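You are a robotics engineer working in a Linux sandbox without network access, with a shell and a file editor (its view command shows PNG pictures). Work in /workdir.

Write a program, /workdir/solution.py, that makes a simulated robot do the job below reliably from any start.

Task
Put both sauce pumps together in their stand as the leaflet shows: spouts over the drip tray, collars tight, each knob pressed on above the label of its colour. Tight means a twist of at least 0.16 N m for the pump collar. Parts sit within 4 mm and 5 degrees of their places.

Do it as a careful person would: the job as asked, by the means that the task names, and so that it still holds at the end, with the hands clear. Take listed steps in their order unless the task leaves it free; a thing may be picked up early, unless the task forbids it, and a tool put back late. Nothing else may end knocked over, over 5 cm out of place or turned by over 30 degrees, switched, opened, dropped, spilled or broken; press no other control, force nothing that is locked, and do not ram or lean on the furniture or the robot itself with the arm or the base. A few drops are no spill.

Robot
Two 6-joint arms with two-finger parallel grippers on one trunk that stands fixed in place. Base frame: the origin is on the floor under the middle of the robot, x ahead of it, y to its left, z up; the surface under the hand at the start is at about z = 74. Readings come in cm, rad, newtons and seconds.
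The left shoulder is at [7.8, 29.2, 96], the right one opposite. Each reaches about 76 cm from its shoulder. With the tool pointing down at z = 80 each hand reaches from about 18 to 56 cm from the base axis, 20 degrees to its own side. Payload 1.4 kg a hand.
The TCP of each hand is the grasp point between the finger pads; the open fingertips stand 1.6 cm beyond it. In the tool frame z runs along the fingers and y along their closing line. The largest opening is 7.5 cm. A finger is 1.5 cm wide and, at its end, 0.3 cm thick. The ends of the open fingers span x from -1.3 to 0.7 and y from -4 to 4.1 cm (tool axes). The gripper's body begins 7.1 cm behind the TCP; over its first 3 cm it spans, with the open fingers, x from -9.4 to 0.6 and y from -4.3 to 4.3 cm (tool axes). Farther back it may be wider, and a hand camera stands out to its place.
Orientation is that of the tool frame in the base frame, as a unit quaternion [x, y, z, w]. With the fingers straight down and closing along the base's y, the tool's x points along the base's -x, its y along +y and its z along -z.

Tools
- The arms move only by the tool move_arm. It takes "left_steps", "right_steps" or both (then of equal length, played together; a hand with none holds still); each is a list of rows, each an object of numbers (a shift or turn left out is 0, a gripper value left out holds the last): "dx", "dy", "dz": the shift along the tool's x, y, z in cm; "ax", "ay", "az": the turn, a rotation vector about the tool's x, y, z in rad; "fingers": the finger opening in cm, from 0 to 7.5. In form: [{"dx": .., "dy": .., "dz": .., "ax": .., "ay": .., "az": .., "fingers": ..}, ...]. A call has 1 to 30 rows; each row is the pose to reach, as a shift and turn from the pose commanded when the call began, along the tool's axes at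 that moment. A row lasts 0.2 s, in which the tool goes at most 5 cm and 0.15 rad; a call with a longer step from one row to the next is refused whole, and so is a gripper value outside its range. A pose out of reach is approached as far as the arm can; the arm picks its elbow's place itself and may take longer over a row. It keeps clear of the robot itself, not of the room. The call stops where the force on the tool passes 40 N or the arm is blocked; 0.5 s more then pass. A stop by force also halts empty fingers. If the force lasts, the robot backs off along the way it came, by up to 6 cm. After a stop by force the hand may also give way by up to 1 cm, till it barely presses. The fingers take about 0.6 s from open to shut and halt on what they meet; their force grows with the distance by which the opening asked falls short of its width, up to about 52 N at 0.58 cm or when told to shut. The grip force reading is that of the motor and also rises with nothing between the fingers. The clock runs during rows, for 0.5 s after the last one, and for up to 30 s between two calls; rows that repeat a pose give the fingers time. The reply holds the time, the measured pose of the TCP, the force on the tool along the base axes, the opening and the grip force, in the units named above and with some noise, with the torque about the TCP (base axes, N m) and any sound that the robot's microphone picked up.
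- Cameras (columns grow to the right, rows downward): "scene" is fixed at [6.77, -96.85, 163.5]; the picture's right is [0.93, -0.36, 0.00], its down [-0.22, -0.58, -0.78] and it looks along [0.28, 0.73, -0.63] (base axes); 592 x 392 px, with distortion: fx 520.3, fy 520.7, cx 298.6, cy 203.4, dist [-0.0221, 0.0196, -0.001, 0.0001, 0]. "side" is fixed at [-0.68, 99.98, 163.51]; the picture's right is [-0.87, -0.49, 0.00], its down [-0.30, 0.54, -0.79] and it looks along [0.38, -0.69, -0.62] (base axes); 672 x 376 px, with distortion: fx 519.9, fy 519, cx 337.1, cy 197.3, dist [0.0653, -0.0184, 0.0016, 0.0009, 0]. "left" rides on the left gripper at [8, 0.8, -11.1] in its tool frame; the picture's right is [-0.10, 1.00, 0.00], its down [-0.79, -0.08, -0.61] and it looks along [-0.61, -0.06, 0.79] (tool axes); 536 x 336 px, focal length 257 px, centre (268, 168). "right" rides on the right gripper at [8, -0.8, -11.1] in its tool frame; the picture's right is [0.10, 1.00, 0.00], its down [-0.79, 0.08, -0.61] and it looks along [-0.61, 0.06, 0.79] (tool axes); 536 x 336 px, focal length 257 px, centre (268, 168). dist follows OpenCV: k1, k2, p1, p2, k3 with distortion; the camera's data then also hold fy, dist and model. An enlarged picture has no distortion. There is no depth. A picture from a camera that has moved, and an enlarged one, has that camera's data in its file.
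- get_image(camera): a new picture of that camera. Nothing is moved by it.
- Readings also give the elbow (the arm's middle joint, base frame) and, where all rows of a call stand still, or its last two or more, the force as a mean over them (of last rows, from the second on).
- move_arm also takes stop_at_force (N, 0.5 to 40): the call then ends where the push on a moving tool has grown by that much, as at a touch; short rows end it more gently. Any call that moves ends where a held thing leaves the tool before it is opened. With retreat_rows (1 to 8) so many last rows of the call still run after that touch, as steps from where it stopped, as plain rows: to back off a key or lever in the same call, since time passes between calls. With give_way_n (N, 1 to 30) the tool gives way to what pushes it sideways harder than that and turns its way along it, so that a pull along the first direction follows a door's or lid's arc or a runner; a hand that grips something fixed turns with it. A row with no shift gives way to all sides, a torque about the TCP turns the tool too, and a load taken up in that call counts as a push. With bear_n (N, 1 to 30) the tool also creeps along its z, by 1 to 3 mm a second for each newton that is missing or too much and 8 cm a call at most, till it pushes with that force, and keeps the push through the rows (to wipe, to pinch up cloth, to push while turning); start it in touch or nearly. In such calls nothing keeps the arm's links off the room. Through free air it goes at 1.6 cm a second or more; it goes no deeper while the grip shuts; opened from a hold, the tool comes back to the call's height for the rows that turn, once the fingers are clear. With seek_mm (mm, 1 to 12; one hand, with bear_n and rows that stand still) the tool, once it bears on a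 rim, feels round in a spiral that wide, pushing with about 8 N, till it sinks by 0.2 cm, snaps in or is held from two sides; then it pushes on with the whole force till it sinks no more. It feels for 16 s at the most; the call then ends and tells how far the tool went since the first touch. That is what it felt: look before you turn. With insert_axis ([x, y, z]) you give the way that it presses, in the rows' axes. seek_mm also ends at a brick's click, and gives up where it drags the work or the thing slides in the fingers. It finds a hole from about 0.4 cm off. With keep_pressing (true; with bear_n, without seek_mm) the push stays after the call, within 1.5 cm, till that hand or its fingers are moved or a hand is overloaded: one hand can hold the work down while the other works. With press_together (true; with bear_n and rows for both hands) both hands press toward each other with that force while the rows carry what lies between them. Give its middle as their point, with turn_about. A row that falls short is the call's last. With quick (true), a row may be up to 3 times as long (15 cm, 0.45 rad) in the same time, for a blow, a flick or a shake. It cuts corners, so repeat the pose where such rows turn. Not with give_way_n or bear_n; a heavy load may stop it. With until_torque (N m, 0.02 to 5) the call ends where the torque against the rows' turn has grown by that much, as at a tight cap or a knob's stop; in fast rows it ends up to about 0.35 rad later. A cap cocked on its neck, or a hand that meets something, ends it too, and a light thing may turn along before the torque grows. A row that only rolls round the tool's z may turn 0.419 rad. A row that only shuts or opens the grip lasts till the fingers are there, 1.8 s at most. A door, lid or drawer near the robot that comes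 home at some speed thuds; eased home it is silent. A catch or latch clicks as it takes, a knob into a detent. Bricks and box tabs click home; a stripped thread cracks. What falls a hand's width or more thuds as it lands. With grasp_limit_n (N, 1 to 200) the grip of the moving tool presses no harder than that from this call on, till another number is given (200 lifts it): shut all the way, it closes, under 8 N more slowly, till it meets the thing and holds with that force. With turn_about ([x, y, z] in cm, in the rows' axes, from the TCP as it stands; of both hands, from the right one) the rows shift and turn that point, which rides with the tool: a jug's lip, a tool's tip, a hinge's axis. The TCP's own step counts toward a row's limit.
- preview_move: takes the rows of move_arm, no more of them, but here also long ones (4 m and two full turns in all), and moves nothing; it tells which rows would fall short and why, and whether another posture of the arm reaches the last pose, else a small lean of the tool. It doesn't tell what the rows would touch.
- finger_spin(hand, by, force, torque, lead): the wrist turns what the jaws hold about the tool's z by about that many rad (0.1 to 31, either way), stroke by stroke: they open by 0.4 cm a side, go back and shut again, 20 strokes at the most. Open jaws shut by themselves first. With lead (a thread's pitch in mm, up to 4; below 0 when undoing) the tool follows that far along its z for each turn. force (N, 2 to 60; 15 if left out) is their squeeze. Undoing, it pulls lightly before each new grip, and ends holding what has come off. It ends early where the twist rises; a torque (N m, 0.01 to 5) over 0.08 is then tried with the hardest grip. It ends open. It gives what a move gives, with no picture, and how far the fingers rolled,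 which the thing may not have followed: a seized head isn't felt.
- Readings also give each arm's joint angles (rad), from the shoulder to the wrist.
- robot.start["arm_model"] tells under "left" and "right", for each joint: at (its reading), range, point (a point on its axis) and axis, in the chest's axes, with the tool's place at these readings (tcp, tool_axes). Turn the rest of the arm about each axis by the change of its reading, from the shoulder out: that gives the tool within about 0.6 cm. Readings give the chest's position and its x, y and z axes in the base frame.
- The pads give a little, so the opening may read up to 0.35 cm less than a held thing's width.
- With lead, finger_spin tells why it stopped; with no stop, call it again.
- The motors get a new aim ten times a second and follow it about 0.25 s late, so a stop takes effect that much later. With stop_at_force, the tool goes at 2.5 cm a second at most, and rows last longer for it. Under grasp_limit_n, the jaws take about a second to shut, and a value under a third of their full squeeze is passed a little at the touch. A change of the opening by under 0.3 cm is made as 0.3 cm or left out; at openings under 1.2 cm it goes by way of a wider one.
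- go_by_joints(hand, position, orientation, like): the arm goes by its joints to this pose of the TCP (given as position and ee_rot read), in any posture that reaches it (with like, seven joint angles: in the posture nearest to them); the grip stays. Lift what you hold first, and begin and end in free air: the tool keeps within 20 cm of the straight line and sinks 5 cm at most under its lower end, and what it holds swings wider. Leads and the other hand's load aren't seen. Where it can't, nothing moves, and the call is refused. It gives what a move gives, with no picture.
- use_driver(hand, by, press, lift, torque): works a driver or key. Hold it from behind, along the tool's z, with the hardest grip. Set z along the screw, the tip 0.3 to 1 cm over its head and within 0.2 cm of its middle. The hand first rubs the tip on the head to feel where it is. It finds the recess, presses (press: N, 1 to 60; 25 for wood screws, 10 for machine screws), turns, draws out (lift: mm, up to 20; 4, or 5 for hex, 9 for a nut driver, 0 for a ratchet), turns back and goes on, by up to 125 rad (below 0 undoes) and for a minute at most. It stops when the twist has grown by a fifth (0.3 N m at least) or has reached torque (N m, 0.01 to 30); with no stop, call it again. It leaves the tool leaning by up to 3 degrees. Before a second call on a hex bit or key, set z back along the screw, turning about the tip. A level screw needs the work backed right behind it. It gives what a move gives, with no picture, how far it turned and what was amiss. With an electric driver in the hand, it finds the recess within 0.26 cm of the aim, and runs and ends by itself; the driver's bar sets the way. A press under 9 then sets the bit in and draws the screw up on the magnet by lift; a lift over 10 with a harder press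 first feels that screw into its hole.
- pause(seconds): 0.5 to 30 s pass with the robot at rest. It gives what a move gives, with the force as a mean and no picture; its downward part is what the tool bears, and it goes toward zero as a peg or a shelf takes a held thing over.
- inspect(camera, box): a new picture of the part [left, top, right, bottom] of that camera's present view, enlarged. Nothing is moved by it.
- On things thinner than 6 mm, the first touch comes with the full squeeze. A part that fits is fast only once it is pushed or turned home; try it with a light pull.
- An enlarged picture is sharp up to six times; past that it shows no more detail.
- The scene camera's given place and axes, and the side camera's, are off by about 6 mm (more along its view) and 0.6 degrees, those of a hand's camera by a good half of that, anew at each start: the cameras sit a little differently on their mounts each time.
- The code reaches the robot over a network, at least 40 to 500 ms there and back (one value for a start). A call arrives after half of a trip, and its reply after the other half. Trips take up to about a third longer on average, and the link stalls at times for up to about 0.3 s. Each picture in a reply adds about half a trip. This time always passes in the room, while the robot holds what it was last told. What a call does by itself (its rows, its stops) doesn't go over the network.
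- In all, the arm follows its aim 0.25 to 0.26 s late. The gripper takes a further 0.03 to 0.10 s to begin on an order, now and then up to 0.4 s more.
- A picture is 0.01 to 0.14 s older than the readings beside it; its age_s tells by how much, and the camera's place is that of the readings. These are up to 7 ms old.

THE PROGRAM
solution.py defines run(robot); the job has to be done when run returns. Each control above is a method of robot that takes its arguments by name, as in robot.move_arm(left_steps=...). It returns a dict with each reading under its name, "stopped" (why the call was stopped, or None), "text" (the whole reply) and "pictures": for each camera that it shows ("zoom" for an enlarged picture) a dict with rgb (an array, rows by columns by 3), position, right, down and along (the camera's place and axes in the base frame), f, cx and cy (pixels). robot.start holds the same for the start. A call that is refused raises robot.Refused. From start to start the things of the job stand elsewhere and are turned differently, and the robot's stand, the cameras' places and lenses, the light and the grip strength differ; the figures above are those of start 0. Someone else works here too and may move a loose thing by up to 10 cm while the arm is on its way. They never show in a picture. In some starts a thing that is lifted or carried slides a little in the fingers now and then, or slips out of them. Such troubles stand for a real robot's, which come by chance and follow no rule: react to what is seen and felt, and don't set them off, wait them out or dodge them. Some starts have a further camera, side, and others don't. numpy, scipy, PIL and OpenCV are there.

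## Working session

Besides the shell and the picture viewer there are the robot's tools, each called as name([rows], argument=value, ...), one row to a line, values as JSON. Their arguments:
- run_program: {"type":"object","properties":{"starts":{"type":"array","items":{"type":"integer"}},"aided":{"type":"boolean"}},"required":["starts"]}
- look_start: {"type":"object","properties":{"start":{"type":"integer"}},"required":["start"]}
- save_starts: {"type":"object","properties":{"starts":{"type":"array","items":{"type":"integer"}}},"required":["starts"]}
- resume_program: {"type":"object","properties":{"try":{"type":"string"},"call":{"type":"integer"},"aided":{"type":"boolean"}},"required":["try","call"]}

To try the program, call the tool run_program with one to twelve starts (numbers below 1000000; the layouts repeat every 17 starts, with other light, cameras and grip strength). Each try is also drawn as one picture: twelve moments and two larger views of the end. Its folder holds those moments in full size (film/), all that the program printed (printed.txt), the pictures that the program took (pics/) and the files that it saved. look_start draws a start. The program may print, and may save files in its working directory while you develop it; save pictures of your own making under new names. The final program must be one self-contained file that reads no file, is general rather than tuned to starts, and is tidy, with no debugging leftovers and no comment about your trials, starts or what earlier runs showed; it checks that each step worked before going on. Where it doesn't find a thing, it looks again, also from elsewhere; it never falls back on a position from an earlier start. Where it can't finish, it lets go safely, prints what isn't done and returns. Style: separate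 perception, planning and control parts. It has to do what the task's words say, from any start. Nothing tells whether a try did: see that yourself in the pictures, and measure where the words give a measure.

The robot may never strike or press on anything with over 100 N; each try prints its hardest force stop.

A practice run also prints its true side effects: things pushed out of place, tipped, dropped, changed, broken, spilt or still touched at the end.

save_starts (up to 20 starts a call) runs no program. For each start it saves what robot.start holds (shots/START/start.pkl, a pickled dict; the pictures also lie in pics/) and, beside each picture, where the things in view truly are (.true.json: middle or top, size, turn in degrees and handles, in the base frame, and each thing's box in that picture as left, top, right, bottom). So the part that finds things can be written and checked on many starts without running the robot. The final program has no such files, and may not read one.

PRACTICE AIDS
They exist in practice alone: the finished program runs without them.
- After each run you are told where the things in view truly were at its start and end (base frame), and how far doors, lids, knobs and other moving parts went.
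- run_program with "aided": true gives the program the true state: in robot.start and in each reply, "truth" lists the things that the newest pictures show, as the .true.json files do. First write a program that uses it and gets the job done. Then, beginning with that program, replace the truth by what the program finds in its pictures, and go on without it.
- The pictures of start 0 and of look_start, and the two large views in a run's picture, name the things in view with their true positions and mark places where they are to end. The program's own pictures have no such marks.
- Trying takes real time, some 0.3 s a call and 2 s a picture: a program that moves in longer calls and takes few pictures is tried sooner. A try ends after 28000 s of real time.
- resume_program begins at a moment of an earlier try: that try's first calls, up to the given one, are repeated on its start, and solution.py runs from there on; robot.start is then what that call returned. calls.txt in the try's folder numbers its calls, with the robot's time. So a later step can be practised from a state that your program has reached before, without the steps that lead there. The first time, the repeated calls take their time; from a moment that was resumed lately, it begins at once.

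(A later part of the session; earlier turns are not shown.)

```bash
cd /workdir; wc -l src/*.py dev/*.py; cat src/a_geometry.py src/b_shapes.py src/c_parts.py
```

```text
   168 src/a_geometry.py
   202 src/b_shapes.py
   108 src/c_parts.py
   145 src/d_vision.py
   231 src/e_belief.py
   200 src/f_world.py
   233 src/h_planning.py
   114 src/i_control.py
    88 src/j_skills.py
    78 dev/aid.py
    31 dev/armerr.py
     7 dev/b3.py
    57 dev/bundle.py
    55 dev/bundle2.py
    53 dev/ex.py
    21 dev/fing.py
    33 dev/fing2.py
    33 dev/fit1.py
    13 dev/hyper.py
    45 dev/hyper2.py
    14 dev/idv.py
    53 dev/models.py
    36 dev/models2.py
    13 dev/mont.py
    28 dev/ortho.py
    15 dev/t1.py
    40 dev/t2.py
    31 dev/t3.py
    16 dev/t4.py
    21 dev/t_kin.py
    11 dev/viz.py
  2193 total
import functools
import math

import cv2
import numpy as np
from scipy.optimize import least_squares
from scipy.spatial.transform import Rotation


# ---------------------------------------------------------------- geometry (cm, rad)

UP = np.array([0.0, 0.0, 1.0])


def unit(v):
    v = np.asarray(v, float)
    return v / np.maximum(np.linalg.norm(v, axis=-1, keepdims=True), 1e-12)


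def wrap(angle, period=2 * math.pi):
    return (angle + period / 2) % period - period / 2


def rot(vector):
    return cv2.Rodrigues(np.asarray(vector, float))[0]


def rotvec(matrix):
    return Rotation.from_matrix(matrix[:3, :3]).as_rotvec()


def pose(position=(0, 0, 0), rotation=None):
    T = np.eye(4)
    T[:3, 3] = position
    if rotation is not None:
        T[:3, :3] = rotation
    return T


def flat_pose(x, y, z, yaw=0.0):
    return pose((x, y, z), rot((0, 0, yaw)))


def inverse(T):
    return pose(-T[:3, :3].T @ T[:3, 3], T[:3, :3].T)


def apply(T, points):
    return np.asarray(points, float) @ T[:3, :3].T + T[:3, 3]


def shifted(T, shift):
    return pose(T[:3, 3] + shift, T[:3, :3])


def yaw_of(T):
    return math.atan2(T[1, 0] - T[0, 1], T[0, 0] + T[1, 1])


def tilt_of(T):
    return math.acos(min(1.0, max(-1.0, T[2, 2])))


def blend(A, B, s):
    turn = rotvec(B[:3, :3] @ A[:3, :3].T)
    return pose(A[:3, 3] + s * (B[:3, 3] - A[:3, 3]), rot(s * turn) @ A[:3, :3])


def gap(A, B):
    """Distance and angle between two poses."""
    return (float(np.linalg.norm(A[:3, 3] - B[:3, 3])),
            float(np.linalg.norm(rotvec(A[:3, :3].T @ B[:3, :3]))))


def tool_rotation(heading, pitch):
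    """Jaws level, fingers leaning from straight down by pitch towards heading."""
    c, s = math.cos(pitch), math.sin(pitch)
    return rot((0, 0, heading)) @ np.array([[-c, 0, s], [0, 1, 0], [-s, 0, -c]])


class Kinematics:
    """Forward and inverse kinematics of one arm, from the robot's own arm model."""

    MOVING = [0, 1, 3, 4, 5, 6]

    def __init__(self, model, chest_position, chest_axes):
        chest = pose(chest_position, np.array(chest_axes, float).T)
        pick = lambda key: np.array(model[key], float)[self.MOVING]
        self.at, self.range = pick("at"), pick("range")
        self.points = apply(chest, pick("point"))
        self.axes = unit(pick("axis") @ chest[:3, :3].T)
        u, _, vt = np.linalg.svd(np.array(model["tool_axes"], float).T)
        self.tool = chest @ pose(model["tcp"], u @ vt)
        self.base = self.points[0]
        p, a = self.points, self.axes
        along = np.linalg.lstsq(np.stack([a[4], -a[5]], 1), p[5] - p[4], rcond=None)[0]
        self.wrist = p[4] + along[0] * a[4]
        self.wrist_in_tool = apply(inverse(self.tool), self.wrist)
        radial = np.cross(a[1], UP)
        self.heading = math.atan2(radial[1], radial[0])
        plane = lambda v: complex(v @ radial, v[2])
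        self.shoulder = plane(p[1] - p[0])
        self.upper, self.fore = plane(p[2] - p[1]), plane(p[3] - p[2])
        self.stub, self.swing = plane(self.wrist - p[3]), plane(a[4])
        self.stretched = self.at[2] - np.angle(self.upper / self.fore)

    def frames(self, q):
        """How each link has moved from the model's posture."""
        T, out = np.eye(4), []
        for point, axis, angle in zip(self.points, self.axes, np.asarray(q) - self.at):
            R = rot(axis * angle)
            T = T @ pose(point - R @ point, R)
            out.append(T)
        return out

    def forward(self, q):
        return self.frames(q)[-1] @ self.tool

    def joints_in_space(self, q):
        frames = self.frames(q)
        points = np.array([apply(F, p) for F, p in zip(frames, self.points)])
        axes = np.array([F[:3, :3] @ a for F, a in zip(frames, self.axes)])
        return points, axes, frames[-1] @ self.tool

    def jacobian(self, q):
        points, axes, T = self.joints_in_space(q)
        return np.vstack([np.cross(axes, T[:3, 3] - points).T, axes.T])

    def load(self, q):
        """The torque (N m) that the arm's own weight roughly puts on each joint."""
        p, axes, T = self.joints_in_space(q)
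        centres = np.array([(p[1] + 3 * p[2]) / 4, (p[2] + 2 * p[3]) / 3, p[4], apply(T, (-4.4, 0, -11))])
        weights = np.array([10.0, 9.0, 4.0, 9.0]) * (np.arange(6)[:, None] <= np.array([1, 2, 3, 5]))
        lever = weights @ centres - weights.sum(1)[:, None] * p
        return (lever[:, 0] * axes[:, 1] - lever[:, 1] * axes[:, 0]) / 100

    def inverse(self, T):
        """Joint angles (elbow up) for a tool pose, or None beyond the arm's length; ranges are not checked."""
        a = self.axes
        wrist = apply(T, self.wrist_in_tool) - self.base
        heading = math.atan2(wrist[1], wrist[0])
        R = rot((0, 0, self.heading - heading)) @ T[:3, :3] @ self.tool[:3, :3].T
        radial = np.cross(a[1], UP)
        roll_axis = R @ a[5]
        side = np.sign(np.cross(a[1], a[5]) @ a[4])
        swing = unit(np.cross(a[1], roll_axis)) * side
        lean = np.angle(complex(swing @ radial, swing[2]) / self.swing)
        goal = complex(math.hypot(wrist[0], wrist[1]), wrist[2]) - self.shoulder - self.stub * np.exp(1j * lean)
        l1, l2, d = abs(self.upper), abs(self.fore), abs(goal)
        if not abs(l1 - l2) < d < l1 + l2:
            return None
        upper = np.angle(goal) + math.acos((l1 * l1 + d * d - l2 * l2) / (2 * l1 * d))
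        fore = np.angle(goal - l1 * np.exp(1j * upper))
        turns = -np.array([upper - np.angle(self.upper), fore - np.angle(self.fore), lean])
        R = rot(-a[1] * turns[2]) @ R
        about = lambda axis, u, v: math.atan2(np.cross(u, v) @ axis, u @ v - (u @ axis) * (v @ axis))
        q5 = about(a[4], a[5], R @ a[5])
        q6 = about(a[5], a[4], rot(-a[4] * q5) @ R @ a[4])
        change = [(heading - self.heading) * np.sign(a[0, 2]), turns[0], turns[1] - turns[0],
                  turns[2] - turns[1], q5, q6]
        middle = self.range.mean(1)
        return middle + wrap(self.at + change - middle)

    def margin(self, q):
        """The smallest distance of a joint from the end of its range."""
        if q is None:
            return -1.0
        return float(np.minimum(q - self.range[:, 0], self.range[:, 1] - q).min())
from a_geometry import *  # build:drop

# ---------------------------------------------------------------- shapes of the things

FACETS = np.array([(math.cos(a), math.sin(a)) for a in np.arange(16) * math.pi / 8])


def disc(radius, x=0.0, y=0.0):
    """A cross-section is (x, y, half length, half width, corner radius)."""
    return np.array([x, y, radius, radius, radius])


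def rect(x0, x1, y0, y1, corner=0.0):
    return np.array([(x0 + x1) / 2, (y0 + y1) / 2, (x1 - x0) / 2, (y1 - y0) / 2, corner])


def centred(length, width, corner=0.0):
    return np.array([0.0, 0.0, length / 2, width / 2, corner])


def section_distance(section, xy):
    q = np.abs(xy - section[..., :2]) - section[..., 2:4] + section[..., 4:5]
    outside = np.maximum(q, 0)
    return np.hypot(outside[..., 0], outside[..., 1]) + np.minimum(q.max(-1), 0) - section[..., 4]


def section_lines(section, z):
    """The outline of a cross-section as runs of (points, tangents)."""
    x, y, a, b, r = section
    runs = []
    for k, (sx, sy) in enumerate(((1, 1), (-1, 1), (-1, -1), (1, -1))):
        corner = np.array([x + sx * (a - r), y + sy * (b - r), z])
        if r > 0.2:
            n = 10 if a - r < 0.01 else 3
            angle = (k + (np.arange(n) + 0.5) / n) * math.pi / 2
            out = np.stack([np.cos(angle), np.sin(angle), 0 * angle], 1)
            runs.append((corner + r * out, np.cross(UP, out)))
        out = np.array([-math.sin(k * math.pi / 2), math.cos(k * math.pi / 2), 0])
        along = np.cross(UP, out)
        length = 2 * ((b if k % 2 else a) - r)
        if length > 0.8:
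            runs.append(straight_line(corner + r * out, corner + r * out + length * along))
    return runs


def section_ring(section, spacing):
    """Points round a cross-section."""
    x, y, a, b, r = section
    angle = np.linspace(0, math.pi / 2, 2 + int(1.6 * r / spacing))
    along, across = np.arange(0, a - r, spacing), np.arange(0, b - r, spacing)
    quarter = np.vstack([np.column_stack([a - r + r * np.cos(angle), b - r + r * np.sin(angle)])[:None if r else 1],
                         np.column_stack([along, b + 0 * along]), np.column_stack([a + 0 * across, across])])
    return np.vstack([quarter * signs for signs in ((1, 1), (-1, 1), (-1, -1), (1, -1))]) + [x, y]


def straight_line(start, end):
    n = int(min(24, 4 + np.linalg.norm(end - start) / 0.47))
    s = (np.arange(n)[:, None] + 0.5) / n
    return start + s * (end - start), np.tile(unit(end - start), (n, 1))


class Solid:
    """The body between two cross-sections, with an optional straight hole.

    lines names the edges that show: b and t the lower and upper outline, B and T those of the hole,
    s the sides.
    """

    def __init__(self, low, z0, z1, high=None, hole=None, lines="bts", frame=None):
        self.low, self.high = low, low if high is None else high
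        self.z0, self.z1, self.hole, self.lines = z0, z1, hole, lines
        self.frame = np.eye(4) if frame is None else frame
        self.into = inverse(self.frame)
        support = lambda s: FACETS @ s[:2] + np.abs(FACETS) @ (s[2:4] - s[4]) + s[4]
        slope = (support(self.high) - support(self.low)) / (z1 - z0)
        self.normals = np.vstack([np.column_stack([FACETS, -slope]), [UP, -UP]])
        skin = 0.03 + 0.025 * self.low[4]
        self.offsets = np.concatenate([support(self.low) - slope * z0 - skin, [z1 - 0.02, -z0 - 0.02]])
        middle = (self.low[:2] + self.high[:2]) / 2
        self.middle = apply(self.frame, [*middle, (z0 + z1) / 2])
        reach = max(np.linalg.norm(np.abs(s[:2] - middle) + s[2:4]) for s in (self.low, self.high))
        self.radius = math.hypot(reach, (z1 - z0) / 2)

    def placed(self, runs):
        return [(apply(self.frame, p), t @ self.frame[:3, :3].T) for p, t in runs]

    def corners(self, section, z):
        return [np.array([section[0] + sx * (section[2] - section[4]), section[1] + sy * (section[3] - section[4]), z])
                for sx, sy in ((1, 1), (-1, 1), (-1, -1), (1, -1))]

    def creases(self):
        runs = []
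        for flag, section, z in (("b", self.low, self.z0), ("t", self.high, self.z1),
                                 ("B", self.hole, self.z0), ("T", self.hole, self.z1)):
            if flag in self.lines:
                runs += section_lines(section, z)
        if "s" in self.lines and self.low[4] == 0:
            runs += map(straight_line, self.corners(self.low, self.z0), self.corners(self.high, self.z1))
        return self.placed(runs)

    def limbs(self, eye):
        """Where the round sides turn away from the eye."""
        if "s" not in self.lines or self.low[4] == 0:
            return []
        eye = apply(self.into, eye)
        r0, r1 = self.low[4], self.high[4]
        at_eye = r0 + (r1 - r0) * (eye[2] - self.z0) / (self.z1 - self.z0)
        is_round = self.low[2] - r0 < 0.01
        runs = []
        for low, high in list(zip(self.corners(self.low, self.z0), self.corners(self.high, self.z1)))[:1 if is_round else 4]:
            toward = eye[:2] - low[:2]
            if abs(at_eye) >= 0.9 * np.linalg.norm(toward):
                continue
            for side in (-1, 1):
                angle = math.atan2(toward[1], toward[0]) + side * math.acos(at_eye / np.linalg.norm(toward))
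                out = np.array([math.cos(angle), math.sin(angle), 0])
                if is_round or np.all(out[:2] * (low[:2] - self.low[:2]) >= 0):
                    runs.append(straight_line(low + r0 * out, high + r1 * out))
        return self.placed(runs)

    def blocks(self, eye, points):
        """Which of the points this solid hides from the eye."""
        eye, rays = apply(self.into, eye), (points - eye) @ self.frame[:3, :3]
        room, speed = self.offsets - self.normals @ eye, rays @ self.normals.T
        t = room / np.where(np.abs(speed) < 1e-9, 1e-9, speed)
        enter = np.where(speed <= -1e-9, t, 0).max(1)
        leave = np.where(speed > -1e-9, t, 1).min(1)
        hit = np.maximum(enter, 0) < np.minimum(leave, 1)
        if self.hole is not None:
            inside = lambda s: section_distance(self.hole, eye[:2] + s[:, None] * rays[:, :2]) < 0.04
            hit &= ~(inside(np.maximum(enter, 0)) & inside(np.minimum(leave, 1)))
        return hit

    def distance(self, points):
        p = apply(self.into, points)
        s = np.clip((p[:, 2:] - self.z0) / (self.z1 - self.z0), 0, 1)
        flat = section_distance(self.low + s * (self.high - self.low), p[:, :2])
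        if self.hole is not None:
            flat = np.maximum(flat, -section_distance(self.hole, p[:, :2]))
        tall = np.maximum(self.z0 - p[:, 2], p[:, 2] - self.z1)
        return np.hypot(np.maximum(flat, 0), np.maximum(tall, 0)) + np.minimum(np.maximum(flat, tall), 0)

    def surface(self, spacing):
        """Points all over the outside."""
        layers = []
        for s in np.linspace(0, 1, 2 + int((self.z1 - self.z0) / spacing)):
            layers.append((section_ring(self.low + s * (self.high - self.low), spacing), self.z0 + s * (self.z1 - self.z0)))
        for section, z in ((self.low, self.z0), (self.high, self.z1)):
            axes = (np.arange(c - half + spacing / 2, c + half, spacing) for c, half in zip(section[:2], section[2:4]))
            face = np.stack(np.meshgrid(*axes), -1).reshape(-1, 2)
            face = face[section_distance(section, face) < 0]
            if self.hole is not None:
                face = np.vstack([face[section_distance(self.hole, face) > 0], section_ring(self.hole, spacing)])
            layers.append((face, z))
        return apply(self.frame, np.vstack([np.column_stack([xy, np.full(len(xy), z)]) for xy, z in layers]))


def rod(start, end, radius, lines="s"):
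    start, end = np.array(start, float), np.array(end, float)
    axis = unit(end - start)
    turn = unit(np.cross(UP, axis) + [1e-9, 0, 0]) * math.acos(np.clip(axis[2], -1, 1))
    return Solid(disc(radius), 0, np.linalg.norm(end - start), lines=lines, frame=pose(start, rot(turn)))


class Shape:
    """Solids in a thing's own frame: the origin in the middle of its foot, z up."""

    def __init__(self, solids, marks=(), period=2 * math.pi):
        self.solids, self.period, self.clouds = solids, period, {}
        self.creases = [run for solid in solids for run in solid.creases()] + list(marks)
        middles = np.array([s.middle for s in solids])
        self.middles, self.radii = middles, np.array([s.radius for s in solids])
        self.middle = (middles.max(0) + middles.min(0)) / 2
        self.radius = float((np.linalg.norm(middles - self.middle, axis=1) + self.radii).max())

    def outline(self, eye):
        """Points, tangents, run numbers and spacing of the edges, hidden ones included."""
        runs = self.creases + [run for solid in self.solids for run in solid.limbs(eye)]
        number = np.repeat(np.arange(len(runs)), [len(p) for p, _ in runs])
        points = np.vstack([p for p, _ in runs])
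        first = np.searchsorted(number, np.arange(len(runs)))
        spacing = np.linalg.norm(points[first + 1] - points[first], axis=1)
        return points, np.vstack([t for _, t in runs]), number, spacing[number]

    def hides(self, eye, points):
        hidden = np.zeros(len(points), bool)
        rays = unit(points - eye)
        toward = self.middles - eye
        near = (toward ** 2).sum(1) - (rays @ toward.T) ** 2 < self.radii ** 2
        for solid, candidates in zip(self.solids, near.T):
            index = np.flatnonzero(candidates & ~hidden)
            if len(index):
                hidden[index] = solid.blocks(eye, points[index])
        return hidden

    def distance(self, points):
        return np.min([solid.distance(points) for solid in self.solids], axis=0)

    def surface(self, spacing):
        if spacing not in self.clouds:
            self.clouds[spacing] = np.vstack([solid.surface(spacing) for solid in self.solids])
        return self.clouds[spacing]
from b_shapes import *  # build:drop

# ---------------------------------------------------------------- the pump set and the hand, as models

TABLE = 74.0
BAY_Y, LEDGE_X, STAND_FLOOR, STAND_FRONT = 5.3, -9.02, 0.48, -6.15
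NECK_X, NECK_TOP = 1.2, 2.71
LABEL_Z = (3.0, 5.18)
RACK_HOLES = (-8.25, -2.75, 2.75, 8.25)


def polyline(*points):
    points = np.array(points, float)
    return [straight_line(a, b) for a, b in zip(points, points[1:])]


def stand_shape():
    x, y, top, rim, low, high = -STAND_FRONT, 10.43, 5.58, 1.16, *LABEL_Z
    marks = section_lines(centred(2 * x, 2 * y), top)
    marks += polyline((-x, y, rim), (-12.32, y, rim), (-12.32, -y, rim), (-x, -y, rim))
    marks += polyline((-x, 9.75, rim), (-11.88, 9.75, rim), (-11.88, -9.75, rim), (-x, -9.75, rim))
    marks += polyline((-x, -9.75, STAND_FLOOR), (-x, 9.75, STAND_FLOOR))
    solids = [Solid(rect(-12.32, x, -y, y), 0, STAND_FLOOR, lines=""),
              Solid(rect(-12.32, -x, -y, y), STAND_FLOOR, rim, hole=rect(-11.88, -x, -9.75, 9.75), lines="")]
    for side in (1, -1):
        near, far = side * (BAY_Y - 4), side * (BAY_Y + 4)
        marks += polyline(*[(-x - 0.02, *p) for p in ((near, low), (far, low), (far, high), (near, high), (near, low))])
        marks += polyline((-x, side * y, rim), (-x, side * y, top)) + polyline((x, side * y, rim), (x, side * y, top))
        bay = rect(-5.67, 5.67, side * BAY_Y - 4.67, side * BAY_Y + 4.67)
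        solids.append(Solid(rect(-x, x, *sorted((0, side * y))), STAND_FLOOR, top, hole=bay, lines="T"))
    return Shape(solids, marks)


def lid_shape():
    spout = [(-3.41, 0, 1.08), (-3.41, 0, 4.3), (-4.3, 0, 5.15), (-8.1, 0, 4.75), (-8.9, 0, 4.2), (-8.95, 0, 3.3)]
    return Shape([Solid(centred(11.38, 9.38), 0.73, 1.08, hole=disc(1.35, NECK_X), lines="bt"),
                  Solid(centred(10.2, 8.2, 0.5), 0, 0.73, hole=centred(9.6, 7.6, 0.2), lines=""),
                  Solid(disc(1.75, NECK_X), 1.08, NECK_TOP, hole=disc(1.35, NECK_X), lines="btsT")]
                 + [rod(a, b, 0.48, "s" if k in (0, 2) else "") for k, (a, b) in enumerate(zip(spout, spout[1:]))])


def tray_shape():
    ribs = [Solid(rect(-2.38, 2.38, 2.5 * k - 0.19, 2.5 * k + 0.19), 0.2, 1.48, lines="t") for k in range(-3, 4)]
    return Shape([Solid(centred(5.24, 18.92, 0.6), 0.2, 1.78, hole=centred(4.76, 18.44, 0.35), lines="btsT"),
                  Solid(centred(4.9, 18.6, 0.6), 0, 0.2, lines="")] + ribs, period=math.pi)


def rack_shape():
    cells = [Solid(rect(-2.39, 2.39, y - 2.75, y + 2.75), 0, 3.39, hole=disc(1.41 if k % 2 else 1.07, 0, y), lines="T")
             for k, y in enumerate(RACK_HOLES)]
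    return Shape(cells, Solid(centred(4.78, 22), 0, 3.39).creases())


SHAPES = {
    "stand": stand_shape(),
    "rack": rack_shape(),
    "tray": tray_shape(),
    "lid": lid_shape(),
    "jar": Shape([Solid(centred(10.48, 8.52, 0.55), 0.2, 7.98, centred(11, 9, 0.76), centred(10.44, 8.44, 0.55), "btsT"),
                  Solid(centred(10.2, 8.2, 0.55), 0, 0.3, lines="")], period=math.pi),
    "barrel": Shape([Solid(disc(1.0), 0, 0.4, disc(1.3), lines=""),
                     Solid(disc(1.3), 0.4, 8.7, hole=disc(0.97), lines="bs"),
                     Solid(disc(1.69), 8.7, 9.94, hole=disc(0.97), lines="bsT"),
                     Solid(disc(1.69), 9.94, 10.13, disc(1.61), disc(1.19), "tT")], period=0),
    "plunger": Shape([Solid(disc(0.94), 0, 3.41),
                      Solid(disc(0.51), 3.41, 13.28, lines="ts"),
                      Solid(disc(0.51), 13.28, 13.4, disc(0.38), lines="")], period=0),
    "collar": Shape([Solid(disc(2.3), 0.05, 2.33, hole=disc(1.85), lines="bs"),
                     Solid(disc(2.3), 2.33, 2.77, disc(2.1), disc(0.58), "btT")], period=0),
    "knob": Shape([Solid(disc(1.11), 0, 1.6, lines="bs"),
                   Solid(disc(1.9), 1.6, 2.61),
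                   Solid(disc(1.9), 2.61, 3.01, disc(1.5), lines="ts")], period=0),
}


def finger_solids(opening, grown=0.0):
    solids = []
    for side in (1, -1):
        across = lambda inner, outer: sorted((side * (opening / 2 + inner - grown), side * (opening / 2 + outer + grown)))
        tip, knee, root = rect(-0.9, 0.45, *across(0, 0.21)), rect(-3.07, 0.6, *across(0, 0.63)), rect(-6, 0.6, *across(0.25, 2.3))
        for section in (tip, knee, root):
            section[2] += grown
        solids += [Solid(knee, -1.43, 1.6 + grown, tip, lines=""), Solid(root, -5.3, -1.43, knee, lines=""),
                   Solid(rect(-9.4, 0.6 + grown, *across(0.25, 2.4)), -7.2, -5.3, root, lines="")]
    return solids


def finger_edges(opening):
    """The fingers' silhouette as their own camera sees it when they are wide open."""
    marks = []
    for side in (1, -1):
        at = lambda x, y, z: (x, side * (opening / 2 + y), z)
        marks += polyline(at(0.45, 0.21, 1.5), at(0.6, 0.626, -1.435), at(0.6, 2.063, -4.77))
        marks += polyline(at(0.4, 0, 1.6), at(-0.906, 0, 1.6), at(-3.07, 0, -1.435), at(-5.9, 0.236, -4.77))
    return Shape([PALM], marks)


PALM = Solid(rect(-9.4, 0.7, -4.8, 4.8), -10.5, -7.0, lines="")
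MOTOR = Solid(disc(3.8, -4.4), -19.5, -10.5, lines="")
LENS = np.array([8.0, 0.0, -11.1])


def hand_shape(opening, side, grown=0.0):
    """Fingers, body and camera in the tool frame; side is 1 for the left hand and -1 for the right."""
    lens = LENS + [0, 0.8 * side, 0]
    camera = [rod(lens + [1.4, 0, -1.8], lens + [-0.2, 0, 0.3], 1.5, ""), rod((-1, 0, -12.3), lens + [0, 0, -1], 0.6, "")]
    return Shape(finger_solids(opening, grown) + [PALM, MOTOR] + ([] if grown else camera))
```

```bash
cd /workdir; cat src/d_vision.py src/e_belief.py
```

```text
from b_shapes import *  # build:drop

# ---------------------------------------------------------------- perception: pictures and edges

DIRECTIONS = 8


class Picture:
    """An undistorted picture with its lens, and the edges in it."""

    def __init__(self, data):
        self.rgb = np.asarray(data["rgb"])
        self.f = float(data["f"])
        self.centre = np.array([data["cx"] - 0.5, data["cy"] - 0.5])
        self.size = np.array(self.rgb.shape[1::-1])
        u, _, vt = np.linalg.svd(np.column_stack([data["right"], data["down"], data["along"]]))
        self.stated = pose(data["position"], u @ vt)
        self.smooth = cv2.GaussianBlur(self.rgb.astype(np.float32), (0, 0), 0.8)
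        dx, dy = (cv2.Sobel(self.smooth, cv2.CV_32F, *order, scale=1 / 8) for order in ((1, 0), (0, 1)))
        self.tensor = [(a * b).mean(2) for a, b in ((dx, dx), (dx, dy), (dy, dy))]
        self.grain = 0.6 + 1.5 * float(np.sqrt(np.percentile((self.tensor[0] + self.tensor[2])[::3, ::3], 30)))
        self.maps = {}

    def pixels(self, local):
        return self.centre + self.f * local[..., :2] / np.maximum(local[..., 2:], 1e-3)

    def inside(self, pixels, border=2):
        return np.all((pixels > border) & (pixels < self.size - 1 - border), axis=-1)

    def strength(self, slope):
        """Edge slope on a scale from 0 to 1, so that faint edges count nearly as much as strong ones."""
        return slope ** 2 / (slope ** 2 + (2 * self.grain) ** 2)

    def edge_map(self, spread):
        """For each direction, how much each pixel lies on an edge across it, less what is usual nearby."""
        if spread not in self.maps:
            if 0 not in self.maps:
                self.maps[0] = self.thin_edges()
            layers = self.maps[0]
            if spread:
                near = cv2.getStructuringElement(cv2.MORPH_ELLIPSE, (2 * spread - 1,) * 2)
                layers = [cv2.GaussianBlur(cv2.dilate(layer, near), (0, 0), 0.7 * spread) for layer in layers]
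                layers = [layer - 0.7 * cv2.blur(layer, (8 * spread + 13,) * 2) for layer in layers]
            self.maps[spread] = np.array(layers)
        return self.maps[spread]

    def thin_edges(self):
        xx, xy, yy = self.tensor
        angle = 0.5 * np.arctan2(2 * xy, xx - yy)
        slope = np.sqrt(np.hypot(xx - yy, 2 * xy))
        u, v = np.meshgrid(*(np.arange(n, dtype=np.float32) for n in self.size))
        du, dv = np.cos(angle), np.sin(angle)
        crest = slope >= np.maximum(*(cv2.remap(slope, u + s * du, v + s * dv, cv2.INTER_LINEAR) for s in (-1, 1)))
        value = cv2.dilate(crest.astype(np.float32), np.ones((2, 2), np.uint8)) * self.strength(slope)
        return np.array([value * np.clip(3 * np.cos(2 * angle - 2 * k * math.pi / DIRECTIONS) - 1.8, 0, 1)
                         for k in range(DIRECTIONS)], np.float32)

    def edge_score(self, pixels, normals, spread):
        """The edge map's value at these pixels; 0 outside the picture."""
        direction = np.rint(np.arctan2(normals[..., 1], normals[..., 0]) * DIRECTIONS / math.pi).astype(int) % DIRECTIONS
        u, v = (np.rint(pixels[..., k]).astype(int) for k in (0, 1))
        ok = (u >= 0) & (u < self.size[0]) & (v >= 0) & (v < self.size[1])
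        return self.edge_map(spread)[direction, v * ok, u * ok] * ok

    def nearest_edges(self, pixels, normals, room, reach):
        """How far along each normal, within its room, the likeliest edge lies, and how strong it is."""
        steps = np.arange(-math.ceil(2 * reach) - 2, math.ceil(2 * reach) + 2.1, 0.5)
        along = np.stack([-normals[:, 1], normals[:, 0]], 1)
        profile = 0
        for side in (-1.2, 0, 1.2):
            at = ((pixels + side * along)[:, None] + steps[:, None] * normals[:, None]).astype(np.float32)
            profile = profile + cv2.remap(self.smooth, at[..., 0], at[..., 1], cv2.INTER_LINEAR,
                                          borderMode=cv2.BORDER_REPLICATE) / 3
        slope = np.sqrt(((profile[:, 3:] - profile[:, :-3]) ** 2).mean(2)) / 1.5
        before, here, after = slope[:, :-2], slope[:, 1:-1], slope[:, 2:]
        offset = (steps[1:-4] + 0.75) + 0.25 * (after - before) / np.maximum(2 * here - before - after, 1e-6)
        allowed = (offset > -room[:, :1]) & (offset < room[:, 1:])
        strength = self.strength(here) * ((here >= before) & (here > after) & allowed)
        best = np.argmax(strength * here ** 0.25 * np.exp(-0.5 * np.minimum((offset / reach) ** 2, 50)), axis=1)
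        rows = np.arange(len(best))
        strength = strength[rows, best]
        return np.where(strength > 0, offset[rows, best], 0), strength


class Outline:
    """The edges of one thing that a camera can see."""

    def __init__(self, picture, camera, shape, place, blockers=(), spacing=3.0):
        self.picture = picture
        eye = apply(inverse(place), camera[:3, 3])
        self.points, self.tangents, self.runs, self.spacing = shape.outline(eye)
        self.project(inverse(camera) @ place)
        self.all_runs = len(self.points)
        self.index = np.arange(len(self.points))
        self.keep(picture.inside(self.pixels) & (self.local[:, 2] > 2) & (self.length > 0.15))
        cells = np.column_stack([self.runs, np.floor(self.pixels / spacing)]).astype(np.int64) @ [1 << 24, 1 << 12, 1]
        self.keep(np.sort(np.unique(cells, return_index=True)[1]))
        self.keep(~shape.hides(eye, self.points))
        self.unblocked = len(self.points)
        for other, where in blockers:
            if len(self.points):
                into = inverse(where)
                self.keep(~other.hides(apply(into, camera[:3, 3]), apply(into @ place, self.points)))
        self.gaps = self.gaps_to_neighbours(spacing)

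    def gaps_to_neighbours(self, least):
        """Pixels to the next edge that runs alongside, against and with each normal."""
        (u, v), (nu, nv) = self.pixels.T.astype(np.float32), self.normals.T.astype(np.float32)
        du, dv = u - u[:, None], v - v[:, None]
        parallel = nu * nu[:, None] + nv * nv[:, None]
        alongside = (np.abs(parallel) > 0.8) & (self.runs != self.runs[:, None])
        parallel = np.where(alongside, parallel, 1)
        across = (du * nu + dv * nv) / parallel
        span = np.maximum(least, 0.6 * self.spacing * self.length * self.picture.f / self.local[:, 2])
        alongside &= np.abs((dv * nu[:, None] - du * nv[:, None]) / parallel) < span
        alongside &= np.abs(across) > 0.4
        return np.column_stack([np.where(alongside & (s * across > 0), s * across, 99).min(1, initial=99) for s in (-1, 1)])

    def match(self, reach):
        """Offsets to the picture's edges, their strength, and the doubt from edges too close to tell apart."""
        offset, strength = self.picture.nearest_edges(self.pixels, self.normals, np.maximum(0.55 * self.gaps, 1.0), reach)
        crowding = self.gaps.min(1)
        return offset, strength, np.where(crowding < 4, 0.5 * np.minimum(crowding, 4.5 - crowding), 0)

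    def __len__(self):
        return len(self.points)

    def keep(self, which):
        for name in ("points", "tangents", "runs", "spacing", "local", "pixels", "normals", "length", "index"):
            setattr(self, name, getattr(self, name)[which])

    def project(self, into_camera):
        self.local = apply(into_camera, self.points)
        self.pixels = self.picture.pixels(self.local)
        t = self.tangents @ into_camera[:3, :3].T
        along = t[:, :2] - self.local[:, :2] * t[:, 2:] / np.maximum(self.local[:, 2:], 1e-3)
        self.length = np.hypot(along[:, 0], along[:, 1])
        self.normals = np.stack([-along[:, 1], along[:, 0]], 1) / np.maximum(self.length, 1e-9)[:, None]

    def motion(self, camera):
        """Pixels moved (points, 2, 6) per twist of the thing, given about the base frame's origin."""
        x, y, z = self.local.T
        lens = np.stack([np.stack([1 / z, 0 * z, -x / z ** 2], 1), np.stack([0 * z, 1 / z, -y / z ** 2], 1)], 1)
        shift = self.picture.f * lens @ camera[:3, :3].T
        return np.concatenate([shift, np.cross(apply(camera, self.local)[:, None], shift)], 2)
from d_vision import *  # build:drop

# ---------------------------------------------------------------- perception: the joint estimate


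def twist_about(origin, axes=np.eye(3)):
    """From a shift and a turn about origin (along axes) to a twist about the base frame's origin."""
    lever = np.cross(origin, axes.T).T
    return np.block([[axes, lever], [np.zeros((3, 3)), axes]])


def nudged(T, change):
    return pose(T[:3, 3] + change[:3], rot(change[3:]) @ T[:3, :3])


class Belief:
    """One Gaussian over all that is uncertain: things, cameras and the arms' hidden errors.

    A member has a value and a method nudge(change); its error has a slot in the covariance.
    """

    def __init__(self):
        self.slots, self.cov = {}, np.zeros((0, 0))
        self.random = np.random.default_rng(0)

    def add(self, member, sigmas):
        n, m = len(self.cov), len(sigmas)
        self.slots[member] = slice(n, n + m)
        self.cov = np.pad(self.cov, (0, m))
        self.loosen(member, sigmas)

    def loosen(self, member, sigmas):
        slot = self.slots[member]
        self.cov[slot, slot] += np.diag(np.square(sigmas))

    def redefine(self, member, matrix, sigmas):
        """The member's error becomes matrix times the present errors, plus fresh noise."""
        slot = self.slots[member]
        rows = matrix @ self.cov
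        self.cov[slot, :], self.cov[:, slot] = rows, rows.T
        self.cov[slot, slot] = rows @ matrix.T
        self.loosen(member, sigmas)

    def forget(self, member, sigmas):
        self.redefine(member, np.zeros((len(sigmas), len(self.cov))), sigmas)

    def spread_over(self, member, block):
        matrix = np.zeros((len(block), len(self.cov)))
        matrix[:, self.slots[member]] = block
        return matrix

    def save(self):
        return {member: member.value.copy() for member in self.slots}, self.cov.copy()

    def restore(self, saved, change=None):
        values, cov = saved
        self.cov = cov.copy()
        for member, slot in self.slots.items():
            member.value = values[member].copy()
            if change is not None and change[slot].any():
                member.nudge(change[slot])

    def measure(self, matrix, residual, sigmas):
        """Take in that matrix times the errors was found to be residual."""
        gain = np.linalg.solve(matrix @ self.cov @ matrix.T + np.diag(np.square(sigmas)), matrix @ self.cov).T
        self.restore(self.save(), gain @ residual)
        self.cov -= gain @ matrix @ self.cov
        self.cov = (self.cov + self.cov.T) / 2


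class Placed:
    """Something with an uncertain pose, in the base frame or in that of a carrier."""

    def __init__(self, belief, T, sigmas, carrier=None):
        self.belief, self.value, self.carrier = belief, T.copy(), carrier
        belief.add(self, sigmas)

    @property
    def T(self):
        return self.value if self.carrier is None else self.carrier.T @ self.value

    @property
    def position(self):
        return self.T[:3, 3]

    def nudge(self, change):
        self.value = nudged(self.value, change)

    def twist(self):
        """How the errors in the belief move it."""
        if self.carrier is None:
            return self.belief.spread_over(self, twist_about(self.position))
        return self.carrier.twist() + self.belief.spread_over(self, twist_about(self.position, self.carrier.T[:3, :3]))

    def jolt(self, frame, sigmas):
        """It may have shifted along, and turned about, the axes of frame."""
        slot, axes = self.belief.slots[self], np.eye(3) if self.carrier is None else self.carrier.T[:3, :3]
        root = np.linalg.solve(twist_about(self.position, axes), twist_about(frame[:3, 3], frame[:3, :3])) * sigmas
        self.belief.cov[slot, slot] += root @ root.T

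    def motion_in(self, other, frame):
        """How the errors move it against another member (None: the room), along and about the axes of frame."""
        twist = self.twist() if other is None else self.twist() - other.twist()
        return np.linalg.solve(twist_about(frame[:3, 3], frame[:3, :3]), twist)

    def doubt(self, other, frame):
        motion = self.motion_in(other, frame)
        return np.sqrt(np.maximum(((motion @ self.belief.cov) * motion).sum(1), 0))

    def hand_to(self, carrier, sigmas):
        """Let it ride with another carrier (None: the room) from where it is now."""
        T, twist = self.T, self.twist()
        frame = np.eye(4) if carrier is None else carrier.T
        if carrier is not None:
            twist = twist - carrier.twist()
        self.value, self.carrier = inverse(frame) @ T, carrier
        self.belief.redefine(self, np.linalg.solve(twist_about(T[:3, 3], frame[:3, :3]), twist), sigmas)


class Alignment:
    """Fits the belief to the edges that one picture shows of some things."""

    MODEL_ERROR = 0.025
    SPREADS = (16, 8, 4, 2, 1)

    def __init__(self, belief, picture, camera, things, blockers):
        self.belief, self.picture, self.camera, self.blockers = belief, picture, camera, blockers
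        self.things = list(things)
        self.prior = belief.save()
        self.change = np.zeros(len(belief.cov))
        self.trace()
        self.support, self.surprise, self.score = {}, 0.0, 0.0

    def trace(self):
        around = [(b, b.shape, b.T) for b in self.blockers]
        traced = {t: Outline(self.picture, self.camera.T, t.shape, t.T, [(s, T) for b, s, T in around if b is not t])
                  for t in self.things}
        self.outlines = {t: outline for t, outline in traced.items() if len(outline) >= 6}

    def move_to(self, change):
        self.change = change
        self.belief.restore(self.prior, change)
        into = inverse(self.camera.T)
        for thing, outline in self.outlines.items():
            outline.project(into @ thing.T)

    def gather(self, name):
        return np.concatenate([getattr(outline, name) for outline in self.outlines.values()])

    def twists(self):
        own = self.camera.twist()
        return [thing.twist() - own for thing in self.outlines]

    def search(self, widest):
        """Try many poses within the prior, from coarse to fine, and move to the best."""
        values, vectors = np.linalg.eigh(self.prior[1])
        root = vectors[:, values > 1e-12] * np.sqrt(values[values > 1e-12])
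        camera = self.camera.T
        motion = np.concatenate([o.motion(camera) @ (twist @ root) for o, twist in zip(self.outlines.values(), self.twists())])
        chosen = np.sort(self.belief.random.permutation(len(motion))[:220])
        motion, pixels, normals = motion[chosen], self.gather("pixels")[chosen], self.gather("normals")[chosen]
        _, sizes, modes = np.linalg.svd(motion.reshape(-1, root.shape[1]) / math.sqrt(len(motion)), full_matrices=False)
        count = min(8, int((sizes > 0.7).sum()))
        if count == 0:
            return 0.0
        sizes, modes = sizes[:count], modes[:count]
        motion = (motion @ modes.T).reshape(-1, count).T.astype(np.float32)
        here = modes @ np.linalg.lstsq(root, self.change, rcond=None)[0]
        weight = 40 * min(1.0, len(pixels) / 120) ** 0.5
        best, width = np.zeros((1, count)), np.minimum(1.5, widest / sizes)
        for spread in [s for s in self.SPREADS if s <= max(1, min(widest, sizes[0]) / 2)] + [1]:
            tries = best[self.belief.random.integers(len(best), size=900)]
            tries = np.vstack([best, tries + width * self.belief.random.normal(size=tries.shape)])
            moved = pixels + (tries.astype(np.float32) @ motion).reshape(len(tries), -1, 2)
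            score = weight * self.picture.edge_score(moved, normals, spread).mean(1) - 0.25 * ((tries + here) ** 2).sum(1)
            best = self.distinct(tries[np.argsort(-score)[:80]], sizes / spread)
            width = np.minimum(0.7, 0.6 * spread / sizes)
        self.move_to(self.change + root @ modes.T @ best[0])
        return float(np.linalg.norm(best[0] * sizes))

    @staticmethod
    def distinct(ranked, scale, most=6):
        kept = [ranked[0]]
        for candidate in ranked[1:]:
            if len(kept) < most and np.linalg.norm((np.array(kept) - candidate) * scale, axis=1).min() > 1.0:
                kept.append(candidate)
        return np.array(kept)

    def step(self, reach):
        """One robust Gauss-Newton step towards the nearest edges."""
        n = len(self.change)
        information, pull, camera = np.zeros((n, n)), np.zeros(n), self.camera.T
        for (thing, outline), twist in zip(self.outlines.items(), self.twists()):
            offset, strength, doubt = outline.match(reach)
            scale = self.picture.f / outline.local[:, 2]
            tolerance = np.maximum(0.7 * reach, 1.5 * self.MODEL_ERROR * scale)
            trust = strength / (1 + (offset / tolerance) ** 2) ** 2
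            company = np.bincount(outline.runs, trust)[outline.runs]
            weight = trust / (0.3 + company * (0.04 + doubt ** 2 + (self.MODEL_ERROR * scale) ** 2))
            rows = np.einsum("ni,nij->nj", outline.normals, outline.motion(camera))
            information += twist.T @ ((rows.T * weight) @ rows) @ twist
            pull += twist.T @ (rows.T @ (weight * offset))
            self.support[thing] = float(np.mean(strength * (np.abs(offset) < np.maximum(1.2, 0.05 * scale))))
        cov = self.prior[1]
        blend_in = np.linalg.inv(np.eye(n) + information @ cov)
        dual = blend_in @ (pull + information @ self.change)
        self.move_to(cov @ dual)
        self.surprise = math.sqrt(max(0.0, dual @ self.change))
        self.posterior = (cov @ blend_in + blend_in.T @ cov) / 2

    def run(self, widest=200.0):
        for _ in range(2):
            if not self.outlines:
                return self
            moved = self.search(widest)
            if moved > 3:
                self.trace()
            if moved < 10:
                break
            widest = 0.25 * moved + 2
        for reach in (3.0, 2.0, 1.5, 1.2, 1.2) if self.outlines else ():
            self.step(reach)
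        if self.outlines:
            self.score = float(np.average([self.support[t] for t in self.outlines], weights=[len(o) for o in self.outlines.values()]))
        return self

    def accept(self):
        self.belief.cov = self.posterior

    def reject(self):
        self.belief.restore(self.prior)
```

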